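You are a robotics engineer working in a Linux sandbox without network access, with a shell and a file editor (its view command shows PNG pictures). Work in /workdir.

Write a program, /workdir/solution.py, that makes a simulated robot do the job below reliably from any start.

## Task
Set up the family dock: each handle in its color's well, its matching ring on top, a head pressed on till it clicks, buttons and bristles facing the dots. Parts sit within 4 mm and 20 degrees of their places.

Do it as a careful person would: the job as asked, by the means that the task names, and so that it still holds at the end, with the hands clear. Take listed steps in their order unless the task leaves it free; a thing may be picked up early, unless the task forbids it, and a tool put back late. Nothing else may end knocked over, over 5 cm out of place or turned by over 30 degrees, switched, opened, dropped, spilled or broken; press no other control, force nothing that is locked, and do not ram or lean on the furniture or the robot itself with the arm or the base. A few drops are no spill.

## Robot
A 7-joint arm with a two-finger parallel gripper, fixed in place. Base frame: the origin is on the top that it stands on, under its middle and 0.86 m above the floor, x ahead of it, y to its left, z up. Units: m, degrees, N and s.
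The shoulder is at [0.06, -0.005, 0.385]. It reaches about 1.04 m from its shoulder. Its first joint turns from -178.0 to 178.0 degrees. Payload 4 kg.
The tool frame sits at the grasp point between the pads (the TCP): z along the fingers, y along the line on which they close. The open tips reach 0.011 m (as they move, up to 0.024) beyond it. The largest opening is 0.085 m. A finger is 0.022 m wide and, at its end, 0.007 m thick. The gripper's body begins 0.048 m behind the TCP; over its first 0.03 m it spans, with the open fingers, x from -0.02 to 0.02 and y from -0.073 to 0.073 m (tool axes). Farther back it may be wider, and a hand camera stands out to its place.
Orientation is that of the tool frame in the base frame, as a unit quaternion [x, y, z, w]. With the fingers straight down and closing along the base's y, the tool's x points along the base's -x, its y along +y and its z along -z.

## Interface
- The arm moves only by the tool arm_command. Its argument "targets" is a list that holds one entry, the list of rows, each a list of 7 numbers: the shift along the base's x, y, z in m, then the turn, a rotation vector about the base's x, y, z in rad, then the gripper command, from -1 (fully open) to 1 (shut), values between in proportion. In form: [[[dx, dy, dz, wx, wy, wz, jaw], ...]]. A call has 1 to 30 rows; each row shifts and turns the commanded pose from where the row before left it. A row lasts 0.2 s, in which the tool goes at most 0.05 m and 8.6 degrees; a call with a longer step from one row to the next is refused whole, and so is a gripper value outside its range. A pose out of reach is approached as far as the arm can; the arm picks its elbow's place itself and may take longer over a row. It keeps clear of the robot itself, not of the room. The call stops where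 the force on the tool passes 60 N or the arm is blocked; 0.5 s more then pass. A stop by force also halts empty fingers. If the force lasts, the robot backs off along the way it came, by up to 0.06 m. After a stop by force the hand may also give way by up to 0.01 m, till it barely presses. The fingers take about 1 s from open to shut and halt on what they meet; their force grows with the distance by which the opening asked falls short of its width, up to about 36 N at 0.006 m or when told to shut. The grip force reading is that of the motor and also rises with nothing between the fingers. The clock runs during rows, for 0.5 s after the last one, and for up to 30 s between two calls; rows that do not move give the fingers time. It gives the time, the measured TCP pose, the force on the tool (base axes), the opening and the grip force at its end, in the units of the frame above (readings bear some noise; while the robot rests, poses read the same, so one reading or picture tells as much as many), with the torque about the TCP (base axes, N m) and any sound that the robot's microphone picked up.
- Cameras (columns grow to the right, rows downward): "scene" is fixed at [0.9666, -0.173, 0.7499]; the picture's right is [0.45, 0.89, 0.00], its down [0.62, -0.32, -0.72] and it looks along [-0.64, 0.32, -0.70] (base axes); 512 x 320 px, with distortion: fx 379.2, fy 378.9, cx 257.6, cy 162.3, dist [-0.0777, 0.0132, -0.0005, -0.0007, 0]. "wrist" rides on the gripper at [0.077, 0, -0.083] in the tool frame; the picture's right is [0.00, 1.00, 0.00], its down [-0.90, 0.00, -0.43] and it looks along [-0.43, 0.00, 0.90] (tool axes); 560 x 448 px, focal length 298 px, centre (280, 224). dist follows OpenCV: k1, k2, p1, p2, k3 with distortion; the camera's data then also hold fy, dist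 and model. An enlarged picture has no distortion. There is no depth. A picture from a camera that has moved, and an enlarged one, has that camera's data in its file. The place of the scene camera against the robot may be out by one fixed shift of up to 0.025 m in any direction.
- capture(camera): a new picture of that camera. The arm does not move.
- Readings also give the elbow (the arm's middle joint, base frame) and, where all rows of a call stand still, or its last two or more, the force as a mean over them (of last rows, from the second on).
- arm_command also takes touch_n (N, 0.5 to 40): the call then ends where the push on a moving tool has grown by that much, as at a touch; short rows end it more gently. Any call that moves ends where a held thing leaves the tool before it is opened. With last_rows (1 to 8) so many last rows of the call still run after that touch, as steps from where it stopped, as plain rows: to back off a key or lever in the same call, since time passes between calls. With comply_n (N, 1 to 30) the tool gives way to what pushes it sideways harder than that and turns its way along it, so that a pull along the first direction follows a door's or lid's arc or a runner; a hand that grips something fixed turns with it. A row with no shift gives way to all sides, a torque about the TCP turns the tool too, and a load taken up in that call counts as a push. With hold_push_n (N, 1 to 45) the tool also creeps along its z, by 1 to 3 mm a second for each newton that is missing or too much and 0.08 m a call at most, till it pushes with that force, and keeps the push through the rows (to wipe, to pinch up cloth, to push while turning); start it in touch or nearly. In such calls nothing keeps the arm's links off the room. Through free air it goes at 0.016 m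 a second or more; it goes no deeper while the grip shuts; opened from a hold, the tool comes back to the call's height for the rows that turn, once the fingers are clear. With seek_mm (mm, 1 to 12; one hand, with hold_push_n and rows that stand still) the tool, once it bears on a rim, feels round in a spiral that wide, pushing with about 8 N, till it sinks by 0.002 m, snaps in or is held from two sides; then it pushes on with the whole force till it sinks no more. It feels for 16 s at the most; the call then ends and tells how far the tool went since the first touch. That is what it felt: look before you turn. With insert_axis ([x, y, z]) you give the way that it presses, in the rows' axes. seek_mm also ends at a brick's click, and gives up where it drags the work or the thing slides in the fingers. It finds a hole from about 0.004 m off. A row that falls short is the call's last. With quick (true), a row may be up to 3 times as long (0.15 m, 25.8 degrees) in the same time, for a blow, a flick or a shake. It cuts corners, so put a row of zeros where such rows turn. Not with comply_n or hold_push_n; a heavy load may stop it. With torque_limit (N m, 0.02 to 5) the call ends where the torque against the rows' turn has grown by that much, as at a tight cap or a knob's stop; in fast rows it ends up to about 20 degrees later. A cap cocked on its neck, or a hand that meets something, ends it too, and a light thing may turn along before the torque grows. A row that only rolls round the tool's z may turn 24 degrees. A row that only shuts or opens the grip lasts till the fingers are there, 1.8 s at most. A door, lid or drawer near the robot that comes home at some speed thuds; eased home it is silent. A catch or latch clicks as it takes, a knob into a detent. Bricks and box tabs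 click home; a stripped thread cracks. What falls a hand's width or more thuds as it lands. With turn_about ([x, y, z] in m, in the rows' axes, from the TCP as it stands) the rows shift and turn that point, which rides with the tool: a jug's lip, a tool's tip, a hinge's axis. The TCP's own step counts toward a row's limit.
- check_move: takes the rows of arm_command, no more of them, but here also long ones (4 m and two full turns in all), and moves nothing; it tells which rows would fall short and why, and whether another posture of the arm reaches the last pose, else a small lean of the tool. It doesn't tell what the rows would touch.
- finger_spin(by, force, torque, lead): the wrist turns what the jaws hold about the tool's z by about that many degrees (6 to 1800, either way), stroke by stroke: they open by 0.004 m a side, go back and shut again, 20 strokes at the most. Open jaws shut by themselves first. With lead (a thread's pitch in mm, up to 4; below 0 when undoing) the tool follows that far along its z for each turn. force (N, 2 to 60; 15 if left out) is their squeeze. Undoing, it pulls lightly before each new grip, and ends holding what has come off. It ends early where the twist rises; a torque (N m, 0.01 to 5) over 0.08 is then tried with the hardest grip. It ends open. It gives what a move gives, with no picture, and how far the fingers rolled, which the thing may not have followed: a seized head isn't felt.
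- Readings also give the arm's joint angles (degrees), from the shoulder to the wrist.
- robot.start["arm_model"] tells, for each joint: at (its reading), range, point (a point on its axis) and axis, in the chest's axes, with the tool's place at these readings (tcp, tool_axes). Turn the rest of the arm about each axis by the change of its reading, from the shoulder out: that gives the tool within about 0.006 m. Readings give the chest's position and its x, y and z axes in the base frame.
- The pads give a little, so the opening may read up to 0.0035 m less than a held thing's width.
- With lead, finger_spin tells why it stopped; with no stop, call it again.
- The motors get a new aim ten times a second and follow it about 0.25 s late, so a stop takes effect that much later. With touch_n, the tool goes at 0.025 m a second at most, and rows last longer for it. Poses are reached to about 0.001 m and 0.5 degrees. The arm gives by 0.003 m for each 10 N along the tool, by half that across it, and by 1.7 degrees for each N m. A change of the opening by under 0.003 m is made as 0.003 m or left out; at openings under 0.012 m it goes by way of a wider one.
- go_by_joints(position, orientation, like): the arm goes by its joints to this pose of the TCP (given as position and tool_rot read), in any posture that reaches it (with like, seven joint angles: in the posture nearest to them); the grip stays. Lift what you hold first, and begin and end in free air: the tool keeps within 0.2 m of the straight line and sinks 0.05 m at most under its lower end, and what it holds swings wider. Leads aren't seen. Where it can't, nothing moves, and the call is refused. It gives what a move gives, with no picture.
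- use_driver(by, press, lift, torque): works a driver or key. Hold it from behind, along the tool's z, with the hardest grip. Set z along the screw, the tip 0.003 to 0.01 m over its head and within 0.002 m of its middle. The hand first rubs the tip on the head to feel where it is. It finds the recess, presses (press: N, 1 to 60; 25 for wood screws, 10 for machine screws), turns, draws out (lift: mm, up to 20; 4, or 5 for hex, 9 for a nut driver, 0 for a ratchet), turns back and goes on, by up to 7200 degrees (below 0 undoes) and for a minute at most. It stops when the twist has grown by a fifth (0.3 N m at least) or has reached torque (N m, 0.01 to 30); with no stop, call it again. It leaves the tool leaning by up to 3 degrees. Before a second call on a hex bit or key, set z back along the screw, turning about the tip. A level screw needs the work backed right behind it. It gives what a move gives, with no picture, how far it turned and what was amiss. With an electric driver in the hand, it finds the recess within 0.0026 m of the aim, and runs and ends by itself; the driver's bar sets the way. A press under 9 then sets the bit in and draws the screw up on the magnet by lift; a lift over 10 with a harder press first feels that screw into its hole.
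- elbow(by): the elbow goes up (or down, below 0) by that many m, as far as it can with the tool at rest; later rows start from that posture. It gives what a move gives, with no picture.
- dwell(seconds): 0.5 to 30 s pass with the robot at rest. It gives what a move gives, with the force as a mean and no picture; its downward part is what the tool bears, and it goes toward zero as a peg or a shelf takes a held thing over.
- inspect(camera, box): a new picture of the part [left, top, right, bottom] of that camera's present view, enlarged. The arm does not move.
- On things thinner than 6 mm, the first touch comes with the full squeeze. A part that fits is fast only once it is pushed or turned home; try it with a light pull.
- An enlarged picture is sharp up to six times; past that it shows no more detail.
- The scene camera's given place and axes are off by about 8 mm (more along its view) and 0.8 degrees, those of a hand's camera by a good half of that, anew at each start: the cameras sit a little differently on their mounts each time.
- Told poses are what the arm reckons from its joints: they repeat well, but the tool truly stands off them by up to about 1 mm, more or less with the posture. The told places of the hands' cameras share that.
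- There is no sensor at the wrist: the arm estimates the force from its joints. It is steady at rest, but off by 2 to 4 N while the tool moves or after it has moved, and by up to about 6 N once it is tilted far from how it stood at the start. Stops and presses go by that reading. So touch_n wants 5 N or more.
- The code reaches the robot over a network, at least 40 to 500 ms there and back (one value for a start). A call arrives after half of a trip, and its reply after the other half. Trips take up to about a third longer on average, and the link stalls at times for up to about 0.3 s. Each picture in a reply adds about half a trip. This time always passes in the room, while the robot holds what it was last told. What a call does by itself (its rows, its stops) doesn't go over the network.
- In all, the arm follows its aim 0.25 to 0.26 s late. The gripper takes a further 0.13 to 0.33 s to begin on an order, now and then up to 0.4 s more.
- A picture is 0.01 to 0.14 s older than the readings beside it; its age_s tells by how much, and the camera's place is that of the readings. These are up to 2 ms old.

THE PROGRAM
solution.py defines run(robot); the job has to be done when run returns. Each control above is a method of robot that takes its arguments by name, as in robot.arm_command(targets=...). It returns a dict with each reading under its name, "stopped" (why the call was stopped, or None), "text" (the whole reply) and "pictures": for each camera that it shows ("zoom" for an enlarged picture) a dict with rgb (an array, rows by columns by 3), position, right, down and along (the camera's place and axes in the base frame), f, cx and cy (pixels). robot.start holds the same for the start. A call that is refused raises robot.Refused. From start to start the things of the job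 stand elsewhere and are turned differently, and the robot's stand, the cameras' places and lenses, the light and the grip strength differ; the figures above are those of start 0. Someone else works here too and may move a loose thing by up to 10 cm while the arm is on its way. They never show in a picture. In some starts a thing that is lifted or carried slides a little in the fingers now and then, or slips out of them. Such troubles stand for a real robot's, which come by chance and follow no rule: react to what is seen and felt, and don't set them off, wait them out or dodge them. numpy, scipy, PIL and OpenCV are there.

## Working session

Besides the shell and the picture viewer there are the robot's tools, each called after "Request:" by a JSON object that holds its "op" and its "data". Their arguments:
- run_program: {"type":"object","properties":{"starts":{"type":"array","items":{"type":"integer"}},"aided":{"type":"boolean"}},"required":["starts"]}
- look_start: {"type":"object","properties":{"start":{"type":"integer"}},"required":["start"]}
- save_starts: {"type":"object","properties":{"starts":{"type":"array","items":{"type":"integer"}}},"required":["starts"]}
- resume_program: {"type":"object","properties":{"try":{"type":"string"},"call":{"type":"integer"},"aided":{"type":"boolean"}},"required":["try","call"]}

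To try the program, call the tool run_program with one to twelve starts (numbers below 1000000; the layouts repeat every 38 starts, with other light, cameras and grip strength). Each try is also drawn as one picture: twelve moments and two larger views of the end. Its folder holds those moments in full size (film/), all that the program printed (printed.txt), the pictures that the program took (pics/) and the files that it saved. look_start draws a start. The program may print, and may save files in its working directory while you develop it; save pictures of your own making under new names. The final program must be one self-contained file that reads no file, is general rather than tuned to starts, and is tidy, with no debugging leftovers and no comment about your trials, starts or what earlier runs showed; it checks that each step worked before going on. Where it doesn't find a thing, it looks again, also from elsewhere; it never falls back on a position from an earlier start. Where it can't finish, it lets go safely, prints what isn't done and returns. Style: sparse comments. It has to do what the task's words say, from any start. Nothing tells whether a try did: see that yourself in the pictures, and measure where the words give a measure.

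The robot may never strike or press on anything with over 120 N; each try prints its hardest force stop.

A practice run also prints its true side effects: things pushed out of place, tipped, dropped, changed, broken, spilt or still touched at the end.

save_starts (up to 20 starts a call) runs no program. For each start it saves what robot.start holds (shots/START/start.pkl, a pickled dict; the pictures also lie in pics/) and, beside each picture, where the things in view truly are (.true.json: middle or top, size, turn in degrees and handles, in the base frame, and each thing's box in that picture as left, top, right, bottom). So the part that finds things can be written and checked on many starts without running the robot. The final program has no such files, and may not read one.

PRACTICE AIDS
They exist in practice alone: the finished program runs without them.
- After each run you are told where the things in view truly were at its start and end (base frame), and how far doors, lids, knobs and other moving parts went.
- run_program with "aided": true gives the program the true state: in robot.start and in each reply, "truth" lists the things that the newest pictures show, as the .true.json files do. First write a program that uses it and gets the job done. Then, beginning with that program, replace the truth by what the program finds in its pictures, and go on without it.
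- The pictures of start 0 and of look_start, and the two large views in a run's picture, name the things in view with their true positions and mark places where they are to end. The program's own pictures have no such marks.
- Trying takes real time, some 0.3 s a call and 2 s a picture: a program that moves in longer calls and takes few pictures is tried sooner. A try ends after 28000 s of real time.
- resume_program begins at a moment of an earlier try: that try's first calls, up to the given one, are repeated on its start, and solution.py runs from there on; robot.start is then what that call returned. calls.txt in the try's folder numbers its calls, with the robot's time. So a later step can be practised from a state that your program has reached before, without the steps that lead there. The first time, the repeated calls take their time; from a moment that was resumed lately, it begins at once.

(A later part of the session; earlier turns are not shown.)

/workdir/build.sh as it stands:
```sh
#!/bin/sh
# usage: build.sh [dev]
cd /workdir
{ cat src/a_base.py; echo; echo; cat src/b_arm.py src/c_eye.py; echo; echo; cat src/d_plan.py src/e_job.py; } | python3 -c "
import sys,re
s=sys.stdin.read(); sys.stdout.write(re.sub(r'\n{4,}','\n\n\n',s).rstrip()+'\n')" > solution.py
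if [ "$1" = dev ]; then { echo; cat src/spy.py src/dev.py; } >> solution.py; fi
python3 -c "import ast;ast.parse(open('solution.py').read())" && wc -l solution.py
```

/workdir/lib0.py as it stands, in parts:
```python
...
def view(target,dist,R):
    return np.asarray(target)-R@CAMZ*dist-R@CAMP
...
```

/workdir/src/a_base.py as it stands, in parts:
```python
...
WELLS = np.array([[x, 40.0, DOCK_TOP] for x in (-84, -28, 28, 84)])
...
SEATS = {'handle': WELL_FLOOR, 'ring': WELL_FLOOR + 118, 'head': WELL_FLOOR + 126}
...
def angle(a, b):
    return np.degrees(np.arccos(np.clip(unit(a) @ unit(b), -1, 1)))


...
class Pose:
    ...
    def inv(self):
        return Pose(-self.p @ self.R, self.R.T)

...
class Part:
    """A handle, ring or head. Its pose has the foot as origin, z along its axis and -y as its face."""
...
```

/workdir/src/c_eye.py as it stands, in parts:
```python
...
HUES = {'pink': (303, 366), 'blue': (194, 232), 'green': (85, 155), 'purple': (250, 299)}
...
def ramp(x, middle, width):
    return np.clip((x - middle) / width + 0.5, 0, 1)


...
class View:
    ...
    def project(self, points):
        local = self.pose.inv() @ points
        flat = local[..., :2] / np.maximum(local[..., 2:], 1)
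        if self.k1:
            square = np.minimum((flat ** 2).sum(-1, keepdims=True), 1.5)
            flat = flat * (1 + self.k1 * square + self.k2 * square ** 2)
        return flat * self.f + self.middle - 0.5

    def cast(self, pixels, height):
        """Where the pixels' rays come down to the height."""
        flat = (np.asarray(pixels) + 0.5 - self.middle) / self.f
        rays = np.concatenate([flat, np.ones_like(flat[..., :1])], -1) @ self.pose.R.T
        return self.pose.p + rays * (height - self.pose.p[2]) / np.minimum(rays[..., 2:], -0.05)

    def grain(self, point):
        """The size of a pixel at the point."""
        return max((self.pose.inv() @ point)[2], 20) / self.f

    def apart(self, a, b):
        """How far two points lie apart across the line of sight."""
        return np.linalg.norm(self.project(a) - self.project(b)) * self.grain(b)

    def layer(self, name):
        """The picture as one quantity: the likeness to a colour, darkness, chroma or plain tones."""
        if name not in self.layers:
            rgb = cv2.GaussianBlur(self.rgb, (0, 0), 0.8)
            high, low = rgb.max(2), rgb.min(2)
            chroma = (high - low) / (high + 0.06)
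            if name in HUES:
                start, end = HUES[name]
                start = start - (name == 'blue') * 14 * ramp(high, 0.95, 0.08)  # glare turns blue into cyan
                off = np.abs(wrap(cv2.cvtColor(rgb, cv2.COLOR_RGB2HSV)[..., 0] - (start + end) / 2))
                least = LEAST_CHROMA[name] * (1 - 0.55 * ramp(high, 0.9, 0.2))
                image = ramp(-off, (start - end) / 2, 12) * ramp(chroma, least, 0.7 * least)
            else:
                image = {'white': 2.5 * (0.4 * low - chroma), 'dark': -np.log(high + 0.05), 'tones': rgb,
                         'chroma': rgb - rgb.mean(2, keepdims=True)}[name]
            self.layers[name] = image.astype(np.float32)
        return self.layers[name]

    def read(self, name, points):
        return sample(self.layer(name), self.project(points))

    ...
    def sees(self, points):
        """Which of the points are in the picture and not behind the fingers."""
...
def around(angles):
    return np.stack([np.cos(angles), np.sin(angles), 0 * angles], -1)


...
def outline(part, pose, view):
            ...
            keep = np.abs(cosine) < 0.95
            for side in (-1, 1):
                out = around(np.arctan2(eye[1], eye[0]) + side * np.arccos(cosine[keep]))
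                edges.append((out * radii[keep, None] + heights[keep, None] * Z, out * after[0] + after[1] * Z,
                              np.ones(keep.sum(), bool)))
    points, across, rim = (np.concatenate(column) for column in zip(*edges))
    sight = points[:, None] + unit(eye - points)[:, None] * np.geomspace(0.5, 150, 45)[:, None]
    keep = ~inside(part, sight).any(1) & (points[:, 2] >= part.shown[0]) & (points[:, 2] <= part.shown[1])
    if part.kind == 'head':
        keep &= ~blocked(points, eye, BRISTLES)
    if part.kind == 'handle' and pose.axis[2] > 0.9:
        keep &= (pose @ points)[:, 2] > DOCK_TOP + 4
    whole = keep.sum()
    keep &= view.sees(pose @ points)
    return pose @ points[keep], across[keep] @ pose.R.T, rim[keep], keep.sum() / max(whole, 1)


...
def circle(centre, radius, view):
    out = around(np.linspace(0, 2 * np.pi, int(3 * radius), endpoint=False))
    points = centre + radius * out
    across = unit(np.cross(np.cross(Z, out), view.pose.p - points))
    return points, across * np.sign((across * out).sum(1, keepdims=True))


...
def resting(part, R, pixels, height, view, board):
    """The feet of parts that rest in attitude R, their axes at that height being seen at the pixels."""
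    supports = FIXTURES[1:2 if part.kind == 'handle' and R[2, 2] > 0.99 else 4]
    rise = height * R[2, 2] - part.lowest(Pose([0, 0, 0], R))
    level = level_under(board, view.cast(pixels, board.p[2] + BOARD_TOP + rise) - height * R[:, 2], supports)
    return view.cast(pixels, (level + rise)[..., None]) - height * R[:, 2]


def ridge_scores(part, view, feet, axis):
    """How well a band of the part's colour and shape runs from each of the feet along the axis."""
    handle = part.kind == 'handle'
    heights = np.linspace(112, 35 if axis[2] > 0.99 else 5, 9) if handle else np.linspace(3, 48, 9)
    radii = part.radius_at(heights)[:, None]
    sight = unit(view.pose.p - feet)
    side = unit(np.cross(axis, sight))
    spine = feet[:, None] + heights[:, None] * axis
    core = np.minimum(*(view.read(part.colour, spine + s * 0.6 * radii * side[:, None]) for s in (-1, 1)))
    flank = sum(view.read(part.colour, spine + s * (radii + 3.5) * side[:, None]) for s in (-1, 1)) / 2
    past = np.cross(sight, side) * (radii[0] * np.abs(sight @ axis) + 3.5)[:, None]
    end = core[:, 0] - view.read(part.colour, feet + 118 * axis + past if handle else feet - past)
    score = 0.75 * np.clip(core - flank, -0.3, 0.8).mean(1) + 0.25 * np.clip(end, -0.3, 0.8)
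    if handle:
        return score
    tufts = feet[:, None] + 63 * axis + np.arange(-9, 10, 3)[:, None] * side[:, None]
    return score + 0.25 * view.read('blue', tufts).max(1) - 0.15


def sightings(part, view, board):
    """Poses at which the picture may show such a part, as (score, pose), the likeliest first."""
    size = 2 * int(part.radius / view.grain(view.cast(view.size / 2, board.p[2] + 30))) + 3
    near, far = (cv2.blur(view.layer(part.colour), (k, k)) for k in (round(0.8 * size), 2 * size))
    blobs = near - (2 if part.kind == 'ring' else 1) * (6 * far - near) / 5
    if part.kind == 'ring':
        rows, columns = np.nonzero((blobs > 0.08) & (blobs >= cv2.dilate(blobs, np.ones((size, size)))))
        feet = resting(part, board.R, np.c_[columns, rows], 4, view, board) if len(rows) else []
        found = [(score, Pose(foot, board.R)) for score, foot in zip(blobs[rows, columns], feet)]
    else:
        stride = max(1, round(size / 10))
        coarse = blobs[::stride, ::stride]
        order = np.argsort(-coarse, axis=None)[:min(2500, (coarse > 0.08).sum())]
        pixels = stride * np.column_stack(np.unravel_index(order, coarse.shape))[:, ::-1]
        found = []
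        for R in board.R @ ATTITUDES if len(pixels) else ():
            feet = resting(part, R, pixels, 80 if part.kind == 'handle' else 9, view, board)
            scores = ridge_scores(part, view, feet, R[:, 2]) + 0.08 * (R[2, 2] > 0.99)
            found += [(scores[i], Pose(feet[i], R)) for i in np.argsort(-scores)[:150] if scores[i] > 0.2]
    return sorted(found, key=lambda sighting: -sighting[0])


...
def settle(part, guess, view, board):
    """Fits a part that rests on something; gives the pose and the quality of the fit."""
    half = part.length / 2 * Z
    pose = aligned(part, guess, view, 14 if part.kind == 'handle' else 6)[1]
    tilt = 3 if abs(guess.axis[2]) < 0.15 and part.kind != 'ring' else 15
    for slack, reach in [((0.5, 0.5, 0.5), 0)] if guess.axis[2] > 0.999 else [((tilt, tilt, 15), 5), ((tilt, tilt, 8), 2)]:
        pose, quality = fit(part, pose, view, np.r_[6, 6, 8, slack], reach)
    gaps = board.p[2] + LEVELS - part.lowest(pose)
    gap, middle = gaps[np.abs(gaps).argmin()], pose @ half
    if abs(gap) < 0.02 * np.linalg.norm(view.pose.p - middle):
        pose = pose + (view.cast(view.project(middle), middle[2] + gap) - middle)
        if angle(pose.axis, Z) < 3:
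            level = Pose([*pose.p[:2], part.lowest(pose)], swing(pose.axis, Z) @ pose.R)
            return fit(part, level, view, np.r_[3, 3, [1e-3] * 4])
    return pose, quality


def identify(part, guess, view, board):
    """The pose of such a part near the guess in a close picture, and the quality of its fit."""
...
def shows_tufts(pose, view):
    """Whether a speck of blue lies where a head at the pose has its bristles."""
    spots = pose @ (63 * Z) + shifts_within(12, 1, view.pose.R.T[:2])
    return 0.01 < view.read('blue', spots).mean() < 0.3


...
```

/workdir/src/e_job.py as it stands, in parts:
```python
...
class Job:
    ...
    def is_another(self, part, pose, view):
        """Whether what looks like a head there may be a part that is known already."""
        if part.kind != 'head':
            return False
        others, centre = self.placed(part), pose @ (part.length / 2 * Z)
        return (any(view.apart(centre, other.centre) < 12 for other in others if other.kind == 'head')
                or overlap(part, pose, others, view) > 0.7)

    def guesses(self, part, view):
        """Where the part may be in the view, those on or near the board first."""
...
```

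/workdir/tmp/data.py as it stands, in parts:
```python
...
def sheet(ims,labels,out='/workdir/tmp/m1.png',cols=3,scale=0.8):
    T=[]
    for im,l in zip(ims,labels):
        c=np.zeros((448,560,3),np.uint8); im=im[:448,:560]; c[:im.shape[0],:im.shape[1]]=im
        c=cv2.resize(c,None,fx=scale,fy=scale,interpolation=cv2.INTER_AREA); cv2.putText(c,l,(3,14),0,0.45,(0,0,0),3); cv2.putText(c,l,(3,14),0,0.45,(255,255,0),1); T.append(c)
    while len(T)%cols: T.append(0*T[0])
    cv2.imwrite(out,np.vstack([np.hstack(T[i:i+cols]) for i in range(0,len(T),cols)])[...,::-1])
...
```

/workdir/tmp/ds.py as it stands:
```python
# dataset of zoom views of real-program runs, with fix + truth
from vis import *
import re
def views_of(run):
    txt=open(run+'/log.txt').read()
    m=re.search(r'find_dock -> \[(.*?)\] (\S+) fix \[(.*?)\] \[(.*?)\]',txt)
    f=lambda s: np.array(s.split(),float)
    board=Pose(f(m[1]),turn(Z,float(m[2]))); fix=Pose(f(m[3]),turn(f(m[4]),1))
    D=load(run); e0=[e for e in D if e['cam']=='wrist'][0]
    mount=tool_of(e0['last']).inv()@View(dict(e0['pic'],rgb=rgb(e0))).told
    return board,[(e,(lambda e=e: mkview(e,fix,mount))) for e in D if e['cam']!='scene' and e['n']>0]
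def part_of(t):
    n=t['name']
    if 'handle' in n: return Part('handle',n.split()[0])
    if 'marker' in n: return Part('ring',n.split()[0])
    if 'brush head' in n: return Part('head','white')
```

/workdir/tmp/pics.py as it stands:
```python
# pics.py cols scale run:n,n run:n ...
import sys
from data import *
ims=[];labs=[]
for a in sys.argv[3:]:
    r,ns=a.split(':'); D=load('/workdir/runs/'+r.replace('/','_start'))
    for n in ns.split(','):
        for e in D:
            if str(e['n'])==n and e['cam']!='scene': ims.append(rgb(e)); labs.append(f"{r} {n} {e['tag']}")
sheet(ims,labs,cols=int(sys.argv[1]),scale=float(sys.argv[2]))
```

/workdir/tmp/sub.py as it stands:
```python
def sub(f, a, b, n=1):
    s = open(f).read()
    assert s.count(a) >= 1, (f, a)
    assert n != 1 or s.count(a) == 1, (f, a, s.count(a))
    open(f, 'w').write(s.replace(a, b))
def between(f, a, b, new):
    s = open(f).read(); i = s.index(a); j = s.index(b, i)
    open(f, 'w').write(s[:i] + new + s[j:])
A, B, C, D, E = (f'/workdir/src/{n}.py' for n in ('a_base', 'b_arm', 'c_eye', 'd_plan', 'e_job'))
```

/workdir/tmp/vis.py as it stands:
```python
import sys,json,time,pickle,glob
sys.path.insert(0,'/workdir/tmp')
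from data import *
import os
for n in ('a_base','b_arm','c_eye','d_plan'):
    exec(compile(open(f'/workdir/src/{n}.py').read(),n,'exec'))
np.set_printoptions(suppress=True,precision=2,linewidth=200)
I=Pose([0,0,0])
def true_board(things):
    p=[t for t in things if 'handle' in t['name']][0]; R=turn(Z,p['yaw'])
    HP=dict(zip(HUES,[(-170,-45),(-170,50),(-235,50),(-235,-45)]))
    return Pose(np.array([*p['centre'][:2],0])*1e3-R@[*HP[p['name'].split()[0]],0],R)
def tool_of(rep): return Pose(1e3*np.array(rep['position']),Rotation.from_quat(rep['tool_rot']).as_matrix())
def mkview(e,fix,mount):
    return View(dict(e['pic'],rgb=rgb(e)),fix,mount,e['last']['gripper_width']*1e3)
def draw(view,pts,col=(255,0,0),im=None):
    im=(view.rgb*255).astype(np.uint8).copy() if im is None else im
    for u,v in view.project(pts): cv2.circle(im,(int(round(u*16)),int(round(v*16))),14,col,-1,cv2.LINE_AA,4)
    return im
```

```bash
cd /workdir/tmp && cat > t21.py <<'E'
from ds import *
exec(open('/workdir/src/e_job.py').read())
np.set_printoptions(suppress=True,precision=0)
run='/workdir/runs/015_start12'
B,V=views_of(run)
J=Job.__new__(Job); J.board=B; J.held=None
J.parts=[Part(k,c,B@Pose([*WELLS[i][:2],SEATS[k]])) for k in ('handle','ring') for i,c in enumerate(HUES)]+[Part('head','white',B@Pose([*WELLS[i][:2],148])) for i in (0,2,3)]
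P=Part('head','white'); J.parts.append(P)
import sys
for e,mk in V:
    if not 405<e['n']<602 or not e['tag'].startswith('search'): continue
    v=mk()
    T=[np.array(t['centre'])*1e3 for t in e['truth'] if 'brush head' in t['name'] and t['centre'][2]<0.1]
    if e['cam']=='wrist':
        if sys.argv[1]!='g': continue
        out=[]
        for g in itertools.islice(J.guesses(P,v),5):
            c=g@(37.5*Z); out.append(('*' if T and v.apart(c,T[0])<25 else '')+f"{(B.inv()@c)[:2]}t{angle(g.axis,Z):.0f}")
        print(e['n'],'true',T and (B.inv()@T[0]),T and v.sees(T[0]),*out)
    elif sys.argv[1]=='z':
        S=sightings(P,v,B)
        S=[s for s in S if np.abs(v.project(s[1]@(37.5*Z))-v.size/2).max()<120]
        if not S: continue
        pose,q=identify(P,S[0][1],v,B)
        if q>0.45:
            c=pose@(37.5*Z); print(e['n'],f'q{q:.2f} t{angle(pose.axis,Z):.0f}',B.inv()@c,'TRUE d'+str(T[0]-c) if T and v.apart(c,T[0])<25 else '','tufts',shows_tufts(pose,v),'another',J.is_another(P,pose,v))
E
(python3 t21.py g > o1.txt 2>&1 & python3 t21.py z > o2.txt 2>&1; wait); cat o1.txt o2.txt
```

```text
411 true [250. -70.  18.] True *[238. -70.]t58 [-164.  100.]t30 *[246. -60.]t30 [-10.  51.]t30 [-10.  -5.]t58
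417 true [250. -70.  18.] False [-22.  -5.]t58 [-18.  27.]t30 [-45.   8.]t30 [-97.  -6.]t30 [70. -4.]t30
423 true [250. -70.  18.] True *[249. -70.]t88 [-279.  103.]t30 [ 6. 35.]t0 [-73. 129.]t58 [  3. -10.]t30
430 true [250. -70.  18.] True [-32.  22.]t0 [199. -91.]t58 [-5. 44.]t88 [-35. -86.]t58 [-40. 171.]t0
436 true [250. -70.  18.] False [-21.  67.]t0 [-0. 32.]t88 [-75. -22.]t88 [-31.  15.]t30 [217. -77.]t30
443 true [250. -70.  18.] False [-10. 128.]t30 [-44.  55.]t30 *[205. -97.]t30 [-86. -30.]t58 [-21. -85.]t0
449 true [250. -70.  18.] False *[226. -88.]t0 [ 22. -89.]t0 [ 69. -31.]t58 [116.  -3.]t30 [ 44. -18.]t30
456 true [250. -70.  18.] False [-75.   8.]t0 [-256.   75.]t0 [-18.   7.]t0 [ 8. -1.]t88 [-119.    9.]t0
462 true [250. -70.  18.] True *[252. -71.]t88 *[264. -59.]t0 [114.  53.]t0 [74.  1.]t0 [-37.   2.]t0
491 true [ 142. -130.   13.] True *[ 141. -128.]t88 [-163.  103.]t30 [-1. 47.]t30 [-11.  -5.]t58 [-36.  -2.]t0
528 true [  64. -160.   37.] True [-165.  100.]t30 [-1. 47.]t30 [-48.  40.]t30 [-9. -5.]t58 [-35.  -7.]t30
534 true [  64. -160.   37.] True [-17.  -6.]t58 [-44.   8.]t30 [-100.   -5.]t30 [-242.   63.]t30 [-147.   54.]t30
540 true [  64. -160.   37.] True [-297.  132.]t30 [  5. -10.]t30 [-17.  -1.]t30 [-74. 130.]t58 [-278.  104.]t30
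547 true [  64. -160.   37.] False [-31.  22.]t0 [-29.  67.]t0 [201. -92.]t58 [156. -59.]t30 [ 2. 30.]t30
553 true [  64. -160.   37.] True [-22.  66.]t0 [-37.   3.]t30 [ 5. 39.]t0 [114.  57.]t0 [-150.   82.]t30
560 true [  64. -160.   37.] True [-45.  55.]t30 [-14. 121.]t88 [-24. -90.]t0 [-72. -30.]t58 [-86. -30.]t58
566 true [  64. -160.   37.] True [ 22. -90.]t0 [117.   1.]t30 [ 69. -32.]t58 [256. -89.]t0 [111.  36.]t88
573 true [  64. -160.   37.] False [-74.   8.]t0 [-260.   76.]t0 [-11.   6.]t0 [-299.   89.]t0 [-119.    9.]t0
579 true [  64. -160.   37.] False [121.  52.]t0 [-47.  12.]t58 [-15.  -1.]t58 [18.  1.]t0 [96. -1.]t0
585 true [  64. -160.   37.] True [-37.  62.]t0 [-12.  -0.]t58 [157. -52.]t30 [-4. 67.]t30 [-12.  19.]t0
591 true [  64. -160.   37.] False [-8. 64.]t58 [-45.  59.]t58 [-34.  55.]t88 [-28. -22.]t30 [-31. 123.]t58
597 true [  64. -160.   37.] False [ 33. -27.]t58 [91. 54.]t30 [117. -32.]t30 [66. 24.]t30 [195. 144.]t30
412 q0.90 t91 [251. -70.  20.] TRUE d[-0. -0. -1.] tufts True another False
414 q0.95 t91 [251. -70.  20.] TRUE d[-0.  0. -1.] tufts True another False
419 q0.63 t34 [27. 73. 36.]  tufts False another True
425 q0.82 t92 [251. -70.  19.] TRUE d[-1.  0. -1.] tufts True another False
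431 q0.55 t87 [24. 17. 22.]  tufts False another False
450 q0.85 t51 [246. -79.  42.] TRUE d[ -3.  10. -24.] tufts False another False
452 q0.49 t94 [ 81. -20.  50.]  tufts False another False
463 q0.99 t90 [251. -71.  20.] TRUE d[-1.  0. -2.] tufts True another False
492 q0.98 t103 [ 144. -129.   11.] TRUE d[-1. -2.  2.] tufts True another False
529 q0.45 t30 [-172.  109.   26.]  tufts True another False
541 q0.70 t43 [-78.  73.  55.]  tufts False another True
569 q0.51 t86 [ 81. -35.  76.]  tufts False another False
576 q0.48 t94 [-4. -3. 18.]  tufts False another False
581 q0.65 t0 [110.  52.  81.]  tufts False another False
587 q0.51 t27 [-39.   3.  37.]  tufts False another True
588 q0.71 t20 [172. -46.  38.]  tufts True another True
598 q0.63 t91 [ 35. -18.  52.]  tufts False another False
600 q0.48 t95 [110.  47.  36.]  tufts False another False
```

```bash
cd /workdir/tmp && python3 pics.py 3 0.9 015/12:528,540,560,509,524,588
```

```text
(no output)
```

View /workdir/tmp/m1.png

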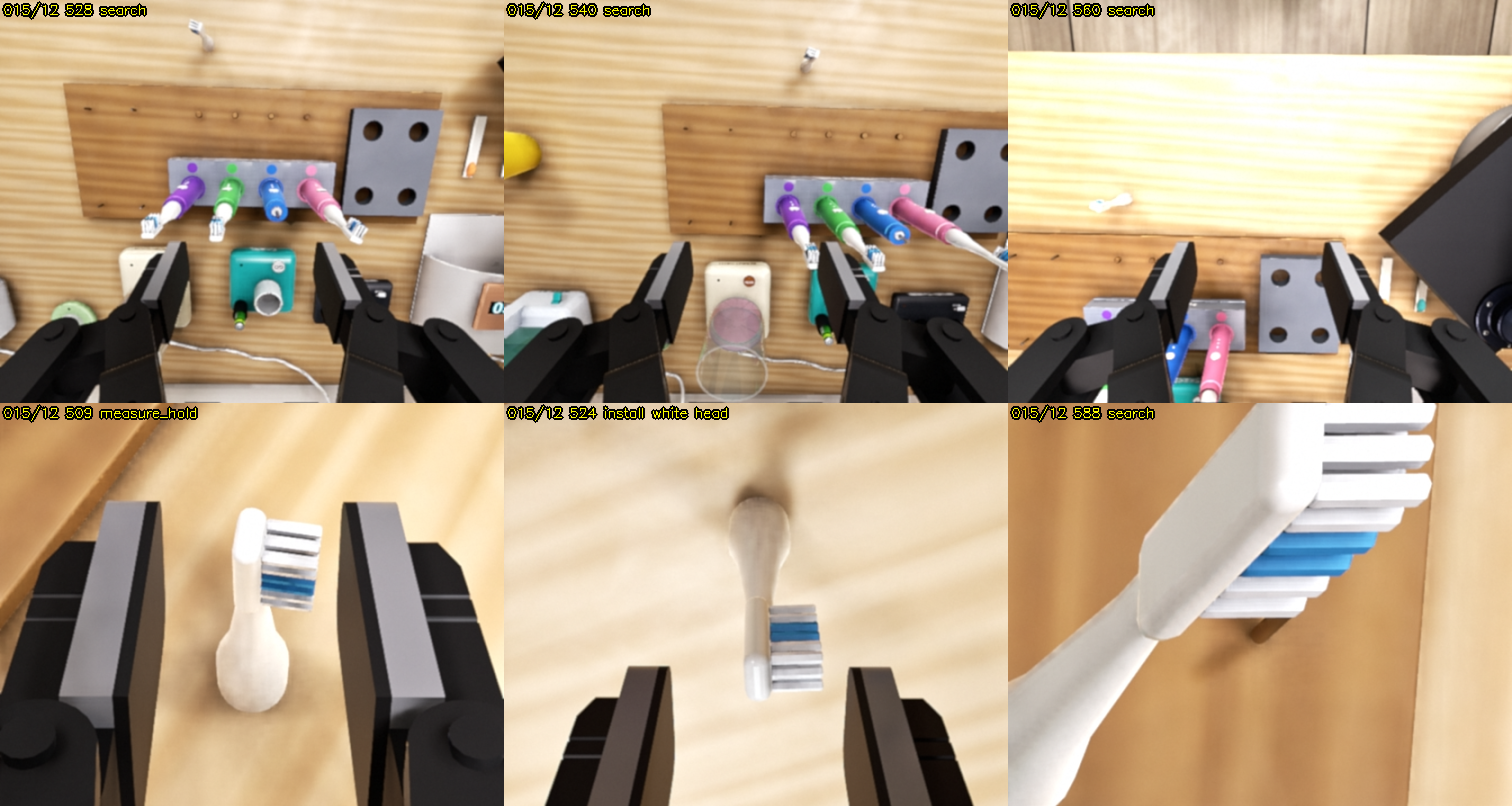

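```bash
cd /workdir && ls shots | wc -l && python3 - <<'E'
import cv2,numpy as np,os
ims=[]
for s in range(38):
    f=f'shots/{s}/pics/000_scene.png'
    if not os.path.exists(f): continue
    im=cv2.resize(cv2.imread(f),(200,125),interpolation=cv2.INTER_AREA); cv2.putText(im,str(s),(3,14),0,0.5,(0,0,255),2); ims.append(im)
while len(ims)%7: ims.append(0*ims[0])
cv2.imwrite('tmp/m1.png',np.vstack([np.hstack(ims[i:i+7]) for i in range(0,len(ims),7)]))
E
```

```text
40
```

View /workdir/tmp/m1.png

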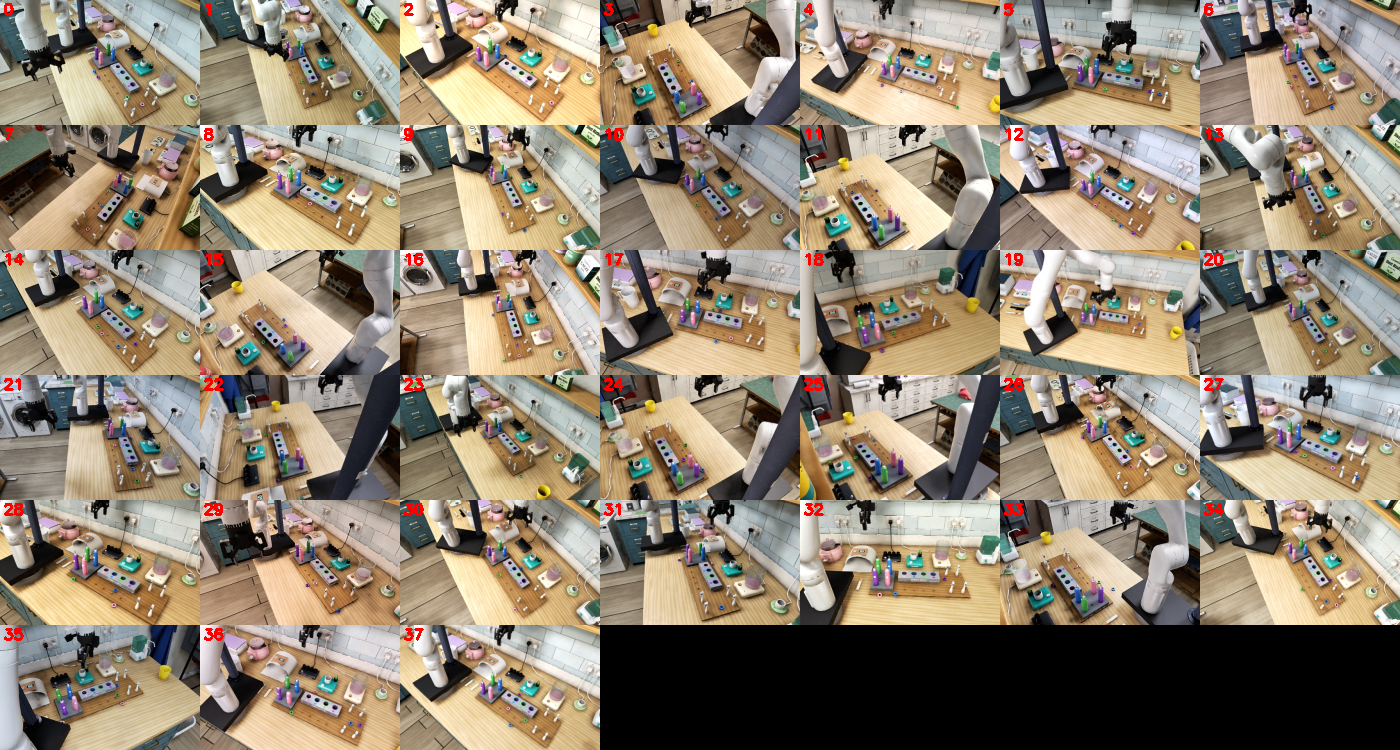

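```bash
cd /workdir/tmp && cat > t22.py <<'E'
from ds import *
np.set_printoptions(suppress=True,precision=2)
ims=[];labs=[]
for r,ns in (('015_start12',(528,534,540,553,560,585,411,430,491)),):
  B,V=views_of('/workdir/runs/'+r)
  for e,mk in V:
    if e['n'] not in ns: continue
    v=mk(); rgb_=v.layer('tones')
    cool=(rgb_[...,2]-rgb_[...,0])/(rgb_.max(2)+0.06)
    g=v.grain(v.cast(v.size/2,30)); k=2*int(4/g)+1; K=2*int(16/g)+1
    s=cv2.blur(cool,(k,k))-cv2.morphologyEx(cv2.blur(cool,(k,k)),cv2.MORPH_OPEN,cv2.getStructuringElement(cv2.MORPH_ELLIPSE,(K,K)))
    ring=np.max([np.roll(cv2.blur(cool,(k,k)),np.rint(o[:2]*20/g).astype(int),(0,1)) for o in around(np.arange(12)*np.pi/6)],0)
    ring2=np.sort([np.roll(cv2.blur(cool,(k,k)),np.rint(o[:2]*20/g).astype(int),(0,1)) for o in around(np.arange(12)*np.pi/6)],0)[-3]
    s=cv2.blur(cool,(k,k))-ring2
    T=[np.array(t['centre'])*1e3 for t in e['truth'] if 'brush head' in t['name'] and t['centre'][2]<0.1][0]
    pk=np.argwhere((s>=cv2.dilate(s,np.ones((K,K))))&(s>0.1)); pk=pk[np.argsort(-s[tuple(pk.T)])][:12]
    im=(v.rgb*255).astype(np.uint8).copy(); out=[]
    for y,x in pk:
        cv2.circle(im,(int(x),int(y)),10,(255,0,0),1); cv2.putText(im,f'{s[y,x]:.2f}'[1:],(int(x)+10,int(y)),0,0.45,(255,0,0),1)
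        out.append(('*' if np.linalg.norm(v.project(T)-[x,y])*g<45 else '')+f'{s[y,x]:.2f}')
    print(e['n'],*out); ims.append(im); labs.append(str(e['n']))
sheet(ims,labs,cols=3,scale=0.85)
E
python3 t22.py
```

```text
411 0.75 *0.72 0.49 0.48 *0.46 0.45 0.36 0.36 0.33 0.33 0.32 0.32
430 0.87 0.59 0.56 0.48 0.46 0.42 0.42 0.39 0.36 0.36 0.33 0.31
491 0.74 *0.61 0.55 0.47 0.43 0.38 0.37 0.36 *0.35 0.35 0.34 0.32
528 0.74 0.54 0.46 0.40 0.40 0.35 0.35 0.34 0.34 0.33 0.31 0.31
534 0.87 0.86 0.73 0.70 0.61 0.56 0.47 0.40 0.39 0.36 0.35 0.32
540 0.86 0.70 0.69 0.68 0.62 0.45 0.39 0.38 0.37 0.25 0.25 0.24
553 0.71 0.59 0.57 0.49 0.41 0.36 *0.28 0.28 0.24 0.23 0.21 0.20
560 0.76 0.59 0.49 0.45 0.33 0.28 0.23 0.22 *0.21 *0.20 0.20 0.19
585 0.72 *0.52 0.51 0.51 0.50 0.34 0.33 0.32 0.32 0.31 0.30 0.25
```

View /workdir/tmp/m1.png

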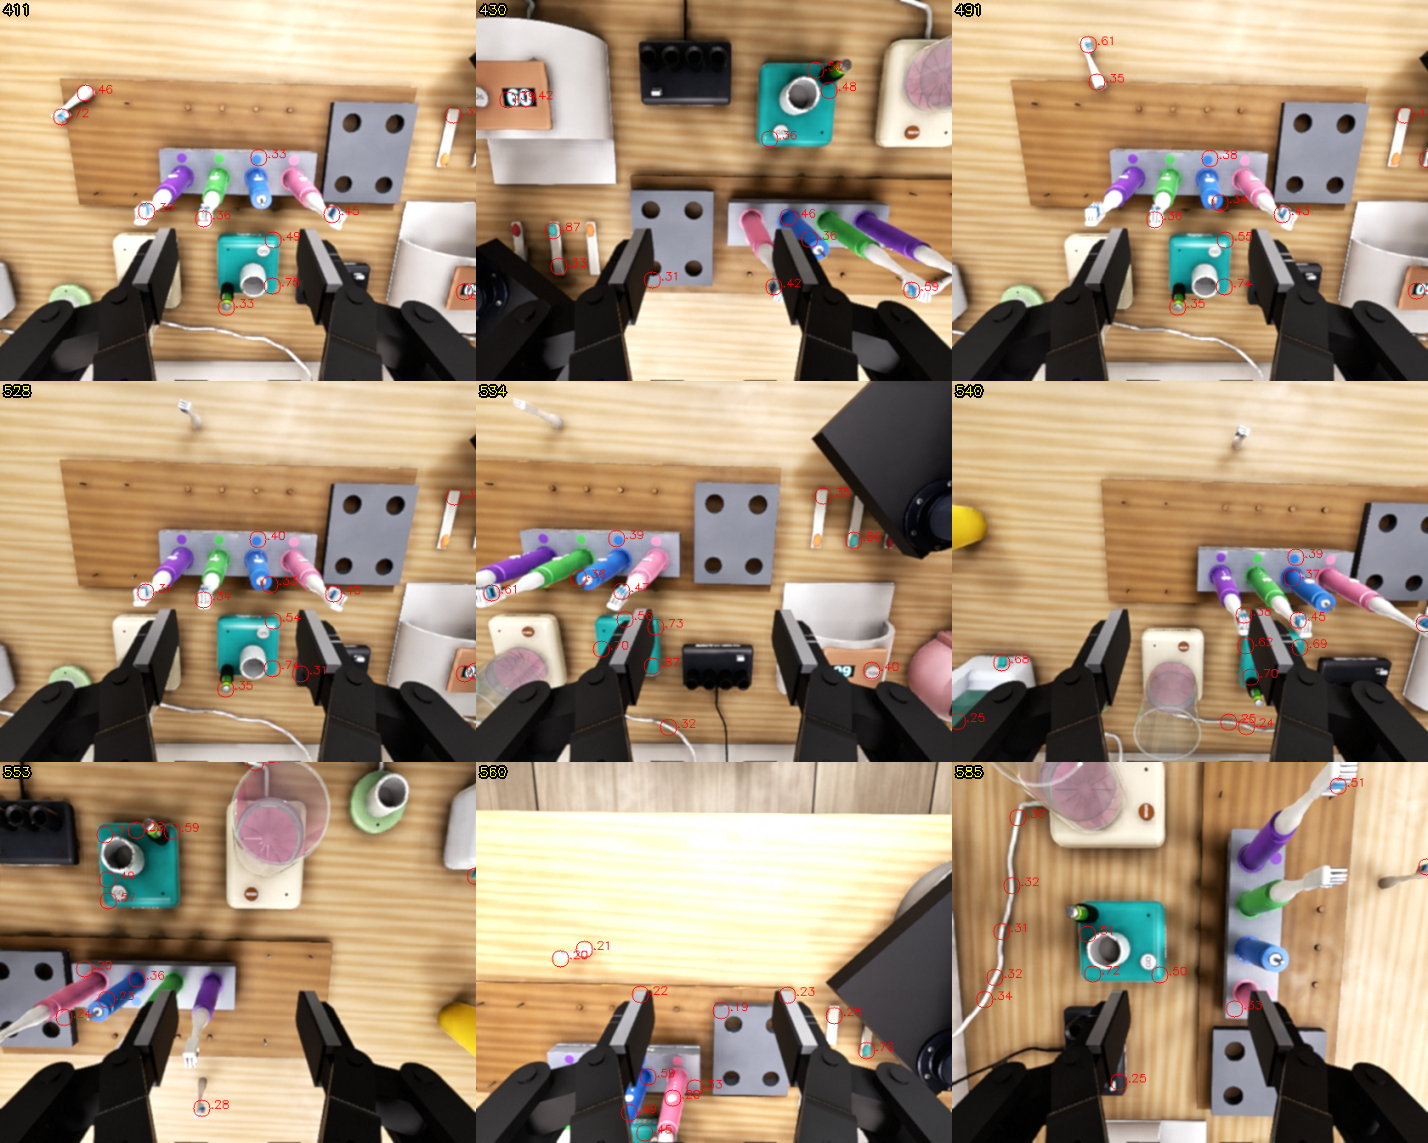

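```bash
cd /workdir/tmp && cat > t22.py <<'E'
from ds import *
np.set_printoptions(suppress=True,precision=2)
for r,ns in (('015_start12',(528,534,540,553,560,566,585,411,430,491)),):
  B,V=views_of('/workdir/runs/'+r)
  for e,mk in V:
    if e['n'] not in ns: continue
    v=mk(); rgb_=v.layer('tones')
    cool=np.minimum((rgb_[...,2]-rgb_[...,0])/(rgb_.max(2)+0.06),0.1)
    size=2*int(8/v.grain(v.cast(v.size/2,30)))+3
    near=cv2.blur(cool,(size//3,size//3))
    ring=cv2.circle(np.zeros((3*size,3*size),np.uint8),(3*size//2,)*2,3*size//2-1,1)
    s=near-cv2.dilate(near,ring)
    T=[np.array(t['centre'])*1e3 for t in e['truth'] if 'brush head' in t['name'] and t['centre'][2]<0.1][0]
    pk=np.argwhere((s>=cv2.dilate(s,np.ones((size,size))))&(s>0.05)); pk=pk[np.argsort(-s[tuple(pk.T)])][:8]
    g=v.grain(T)
    print(e['n'],size,*[('*' if np.linalg.norm(v.project(T)-[x,y])*g<45 else '')+f'{s[y,x]:.2f}' for y,x in pk])
E
python3 t22.py
```

```text
411 13 0.54 0.54 0.26 0.24 0.24 *0.11 *0.11 *0.11
430 15 0.44 0.40 0.24 0.22 0.13 0.10 0.09 0.08
491 13 0.53 0.53 0.53 0.33 0.24 *0.13 0.10 0.09
528 13 0.54 0.28 0.28 *0.16 0.10 0.10 0.10 0.10
534 13 0.24 0.16 *0.13 0.10 0.09 0.09 *0.06 0.05
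540 13 *0.16 0.16 0.16 0.10 0.09 0.09 0.07 0.07
553 15 *0.25 0.09 0.09 0.07 0.07 0.07 0.06 0.05
560 15 0.26 *0.07 0.05
566 15 *0.27 0.11 0.11 0.10
585 17 *0.26 0.14 0.13 0.10 0.10 0.09 0.08 0.06
```

```bash
cd /workdir && python3 - <<'EOF'
exec(open('tmp/sub.py').read())
sub(C, '''def sightings(part, view, board):''', '''def lone_specks(view, size):
    """Small pale spots with bare wood all round, which is how a standing head's bristles show on the top."""
    rgb = view.layer('tones')
    cool = cv2.blur(np.minimum((rgb[..., 2] - rgb[..., 0]) / (rgb.max(2) + 0.06), 0.1), (size // 3 + 1,) * 2)
    ring = np.rint(1.5 * size * around(np.arange(24) * np.pi / 12)[:, :2]).astype(int)
    padded = np.pad(cool, 2 * size, mode='edge')
    beside = np.max([padded[y:y + cool.shape[0], x:x + cool.shape[1]] for x, y in ring + 2 * size], 0)
    return (cool - beside) * ramp(rgb.max(2), 0.3, 0.1)


def peaks(part, image, size, height, view, board):
    """Upright poses with that height at the image's peaks, as (score, pose)."""
    rows, columns = np.nonzero((image > 0.08) & (image >= cv2.dilate(image, np.ones((size, size)))))
    feet = resting(part, board.R, np.c_[columns, rows], height, view, board) if len(rows) else []
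    return [(score, Pose(foot, board.R)) for score, foot in zip(image[rows, columns], feet)]


def sightings(part, view, board):''')
sub(C, '''        rows, columns = np.nonzero((blobs > 0.08) & (blobs >= cv2.dilate(blobs, np.ones((size, size)))))
        feet = resting(part, board.R, np.c_[columns, rows], 4, view, board) if len(rows) else []
        found = [(score, Pose(foot, board.R)) for score, foot in zip(blobs[rows, columns], feet)]
''', '''        found = peaks(part, blobs, size, 4, view, board)
''')
sub(C, '''    return sorted(found, key=lambda sighting: -sighting[0])
''', '''    if part.kind == 'head':
        found += [(score + 0.3, pose) for score, pose in peaks(part, lone_specks(view, size), size, 64, view, board)[:9]]
    return sorted(found, key=lambda sighting: -sighting[0])
''')
sub(C, "14 if part.kind == 'handle' else 6)", "6 if part.kind == 'ring' else 14)")
sub(C, """    return [(score, Pose(foot, board.R)) for score, foot in zip(image[rows, columns], feet)]
""", """    return [(score, Pose(foot, board.R)) for score, foot in zip(image[rows, columns], feet)]
""")
sub(C, "size, 64, view, board)[:9]]", "size, 64, view, board)]")
EOF
cd tmp; cat > t23.py <<'E'
# identify regression from perturbed guesses, and in-hand
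from ds import *
import sys
np.set_printoptions(suppress=True,precision=1)
rng=np.random.default_rng(0)
for r in sys.argv[1:]:
    B,V=views_of('/workdir/runs/'+r); res=collections.defaultdict(list)
    for e,mk in V:
        if e['cam']!='zoom' or not e['tag'].startswith(('search','install','set_aside')): continue
        v=mk(); T=[t for t in e['truth'] if part_of(t)]
        if not T: continue
        t=min(T,key=lambda t:np.linalg.norm(v.project(np.array(t['centre'])*1e3)-v.size/2)); c=np.array(t['centre'])*1e3
        if np.linalg.norm(v.project(c)-v.size/2)>45 or t['tilt'] not in (0,180) or c[2]>90: continue
        p=part_of(t); g=Pose(c-p.length/2*Z+np.r_[rng.uniform(-8,8,2),0],B.R)
        t0=time.time(); pose,q=identify(p,g,v,B)
        d=np.linalg.norm(pose@(p.length/2*Z)-c) if pose else 99
        res[p.kind].append(f"{q:.2f}"[1:]+(f'({e["n"]}:d{d:.0f})' if d>3 or q<.65 else '')+('' if p.kind!='head' or shows_tufts(pose,v) else 'n'))
    for k,x in res.items(): print(r,k,*x)
E
(python3 t21.py g | sed -n '10,18p' > o1.txt; python3 t23.py 015_start0 >> o1.txt 2>&1) & python3 t23.py 015_start12 015_start9 015_start22 > o2.txt 2>&1; wait; cat o1.txt o2.txt
```

```text
491 true [ 142. -130.   13.] True *[ 141. -128.]t88 [-163.  103.]t30 [-1. 47.]t30 [-11.  -5.]t58 [-36.  -2.]t0
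528 true [  64. -160.   37.] True [-165.  100.]t30 [-1. 47.]t30 [-48.  40.]t30 [-9. -5.]t58 [-35.  -7.]t30
534 true [  64. -160.   37.] True [-17.  -6.]t58 [-44.   8.]t30 [-100.   -5.]t30 [-242.   63.]t30 [-147.   54.]t30
540 true [  64. -160.   37.] True [-297.  132.]t30 [  5. -10.]t30 [-17.  -1.]t30 [-74. 130.]t58 [-278.  104.]t30
547 true [  64. -160.   37.] False [-31.  22.]t0 [-29.  67.]t0 [201. -92.]t58 [156. -59.]t30 [ 2. 30.]t30
553 true [  64. -160.   37.] True [-22.  66.]t0 [-37.   3.]t30 [ 5. 39.]t0 [114.  57.]t0 [-150.   82.]t30
560 true [  64. -160.   37.] True [-45.  55.]t30 [-14. 121.]t88 [-24. -90.]t0 [-72. -30.]t58 [-86. -30.]t58
566 true [  64. -160.   37.] True [ 22. -90.]t0 [117.   1.]t30 [ 69. -32.]t58 [256. -89.]t0 [111.  36.]t88
573 true [  64. -160.   37.] False [-74.   8.]t0 [-260.   76.]t0 [-11.   6.]t0 [-299.   89.]t0 [-119.    9.]t0
015_start0 handle .93 .88 .93 .93 .90 .89
015_start0 ring .88 .97 .00 .98 .97 .98
015_start0 head .00 .00 .00 .00 .00 .00 .00 .99
015_start12 handle .90 .88 .91 .89 .90 .94
015_start12 ring .79 .93 .96 .86 .97 .96
015_start12 head .00 .00 .00 .99 .98 .98 .94 .80 .66(524:d6)
015_start9 handle .90 .93 .86 .93 .92 .92 .93
015_start9 ring .93(29:d3) .91 .85 .98 .99 .88 .94 .97 .99 .99
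015_start9 head .00 .00 .00 .00 .00 .00 .00 .00 .99 .00 .00 .96
015_start22 handle .88 .86 .87 .93 .94 .88 .92
015_start22 ring .96 .98 .88 .97 .97 .88 .98
015_start22 head .00 .00 .00 .00 .00 .00 .00 .00
```

```bash
cd /workdir/tmp && cat > t24.py <<'E'
from ds import *
exec(open('/workdir/src/e_job.py').read())
np.set_printoptions(suppress=True,precision=0)
B,V=views_of('/workdir/runs/015_start12')
J=Job.__new__(Job); J.board=B; J.held=None
J.parts=[Part(k,c,B@Pose([*WELLS[i][:2],SEATS[k]])) for k in ('handle','ring') for i,c in enumerate(HUES)]+[Part('head','white',B@Pose([*WELLS[i][:2],148])) for i in (0,2,3)]
P=Part('head','white'); J.parts.append(P)
for e,mk in V:
    if e['n'] not in (411,423,462,491,528,534,540,553,560,566,585): continue
    v=mk()
    T=[np.array(t['centre'])*1e3 for t in e['truth'] if 'brush head' in t['name'] and t['centre'][2]<0.1]
    S=sightings(P,v,B); sc={tuple(p.p):s for s,p in S}; out=[]; rank=None
    for i,g in enumerate(itertools.islice(J.guesses(P,v),40)):
        c=g@(37.5*Z); ok=v.apart(c,T[0])<25
        if i<4: out.append(('*' if ok else '')+f"{sc[tuple(g.p)]:.2f}t{angle(g.axis,Z):.0f}")
        if ok and rank is None: rank=f"rank {i} {sc[tuple(g.p)]:.2f}t{angle(g.axis,Z):.0f}"
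    print(e['n'],*out,rank)
E
python3 t24.py
```

```text
411 *0.90t58 0.87t30 *0.86t30 0.81t30 rank 0 0.90t58
423 *0.90t88 0.82t30 0.81t0 0.82t58 rank 0 0.90t88
462 *0.90t88 *0.70t0 0.66t0 0.65t0 rank 0 0.90t88
491 *0.87t88 0.86t30 0.83t30 0.77t58 rank 0 0.87t88
528 0.82t30 0.81t30 0.75t30 0.72t58 rank 24 0.46t0
534 0.87t58 0.69t30 0.64t30 0.61t30 rank 19 0.45t0
540 0.89t30 0.81t30 0.77t30 0.76t58 rank 19 0.46t0
553 0.83t0 0.79t30 0.78t0 0.67t0 rank 14 0.52t0
560 0.71t30 0.67t88 0.64t0 0.64t58 rank 5 0.69t0
566 0.66t0 0.60t30 0.57t58 0.56t0 rank 8 0.57t0
585 0.89t0 0.77t58 0.73t30 0.73t30 None
```

```bash
cd /workdir && python3 - <<'EOF'
exec(open('tmp/sub.py').read())
between(C, "def lone_specks(", "def peaks(", '''def lone_specks(view, size):
    """Small pale spots with bare wood all round, which is how a standing head's bristles show on the top."""
    warm = cv2.blur(np.maximum(view.layer('warm'), -0.05), (size // 3 + 1,) * 2)
    ring = np.rint(1.5 * size * around(np.arange(24) * np.pi / 12)[:, :2]).astype(int) + 2 * size
    padded = np.pad(warm, 2 * size, mode='edge')
    beside = np.min([padded[y:y + warm.shape[0], x:x + warm.shape[1]] for x, y in ring], 0)
    return 2 * (beside - warm) * ramp(-view.layer('dark'), -1, 0.3)


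''')
sub(C, """                         'chroma': rgb - rgb.mean(2, keepdims=True)}[name]""", """                         'chroma': rgb - rgb.mean(2, keepdims=True),
                         'warm': (rgb[..., :2].min(2) - rgb[..., 2]) / (high + 0.06)}[name]""")
sub(C, "the likeness to a colour, darkness, chroma or plain tones", "the likeness to a colour, darkness, warmth, chroma or plain tones")
sub(C, """    flank = sum(view.read(part.colour, spine + s * (radii + 3.5) * side[:, None]) for s in (-1, 1)) / 2
""", """    flanks = np.array([spine + s * (radii + 3.5) * side[:, None] for s in (-1, 1)])
    flank = view.read(part.colour, flanks).mean(0)
""")
sub(C, """    return score + 0.25 * view.read('blue', tufts).max(1) - 0.15
""", """    wood = ramp(view.read('warm', flanks), 0.08, 0.08).mean((0, 2))
    return score * (0.6 + 0.4 * wood) + 0.25 * view.read('blue', tufts).max(1) - 0.15
""")
sub(C, "(score + 0.3, pose) for score, pose in peaks(part, lone_specks(view, size), size, 64, view, board)]", "(score + 0.5, pose) for score, pose in peaks(part, lone_specks(view, size), size, 64, view, board)]")
sub(C, "+ 0.08 * (R[2, 2] > 0.99)", "+ (0.08 if R[2, 2] > 0.99 else -0.08 * (R[2, 2] > 0.2))")
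EOF
cd tmp; python3 t24.py
```

```text
411 *0.90t88 *0.65t0 0.59t0 0.57t30 rank 0 0.90t88
423 *0.90t88 *0.66t0 0.59t58 0.58t30 rank 0 0.90t88
462 *0.90t88 *0.70t0 0.63t0 0.58t0 rank 0 0.90t88
491 *0.87t88 *0.72t0 0.59t30 0.54t58 rank 0 0.87t88
528 *0.68t0 0.57t30 0.51t58 0.50t30 rank 0 0.68t0
534 0.63t58 *0.67t0 0.75t0 0.60t0 rank 1 0.67t0
540 *0.70t0 0.59t30 0.57t88 0.53t0 rank 0 0.70t0
553 *0.78t0 0.61t0 0.57t88 0.54t0 rank 0 0.78t0
560 *0.69t0 0.73t0 0.52t88 0.61t0 rank 0 0.69t0
566 *0.84t0 0.51t0 0.44t0 0.40t88 rank 0 0.84t0
585 0.66t0 0.65t0 0.58t88 0.52t30 None
```

```bash
cd /workdir && ./build.sh dev && python3 -m pyflakes solution.py 2>/dev/null | head
```

```text
1699 solution.py
```

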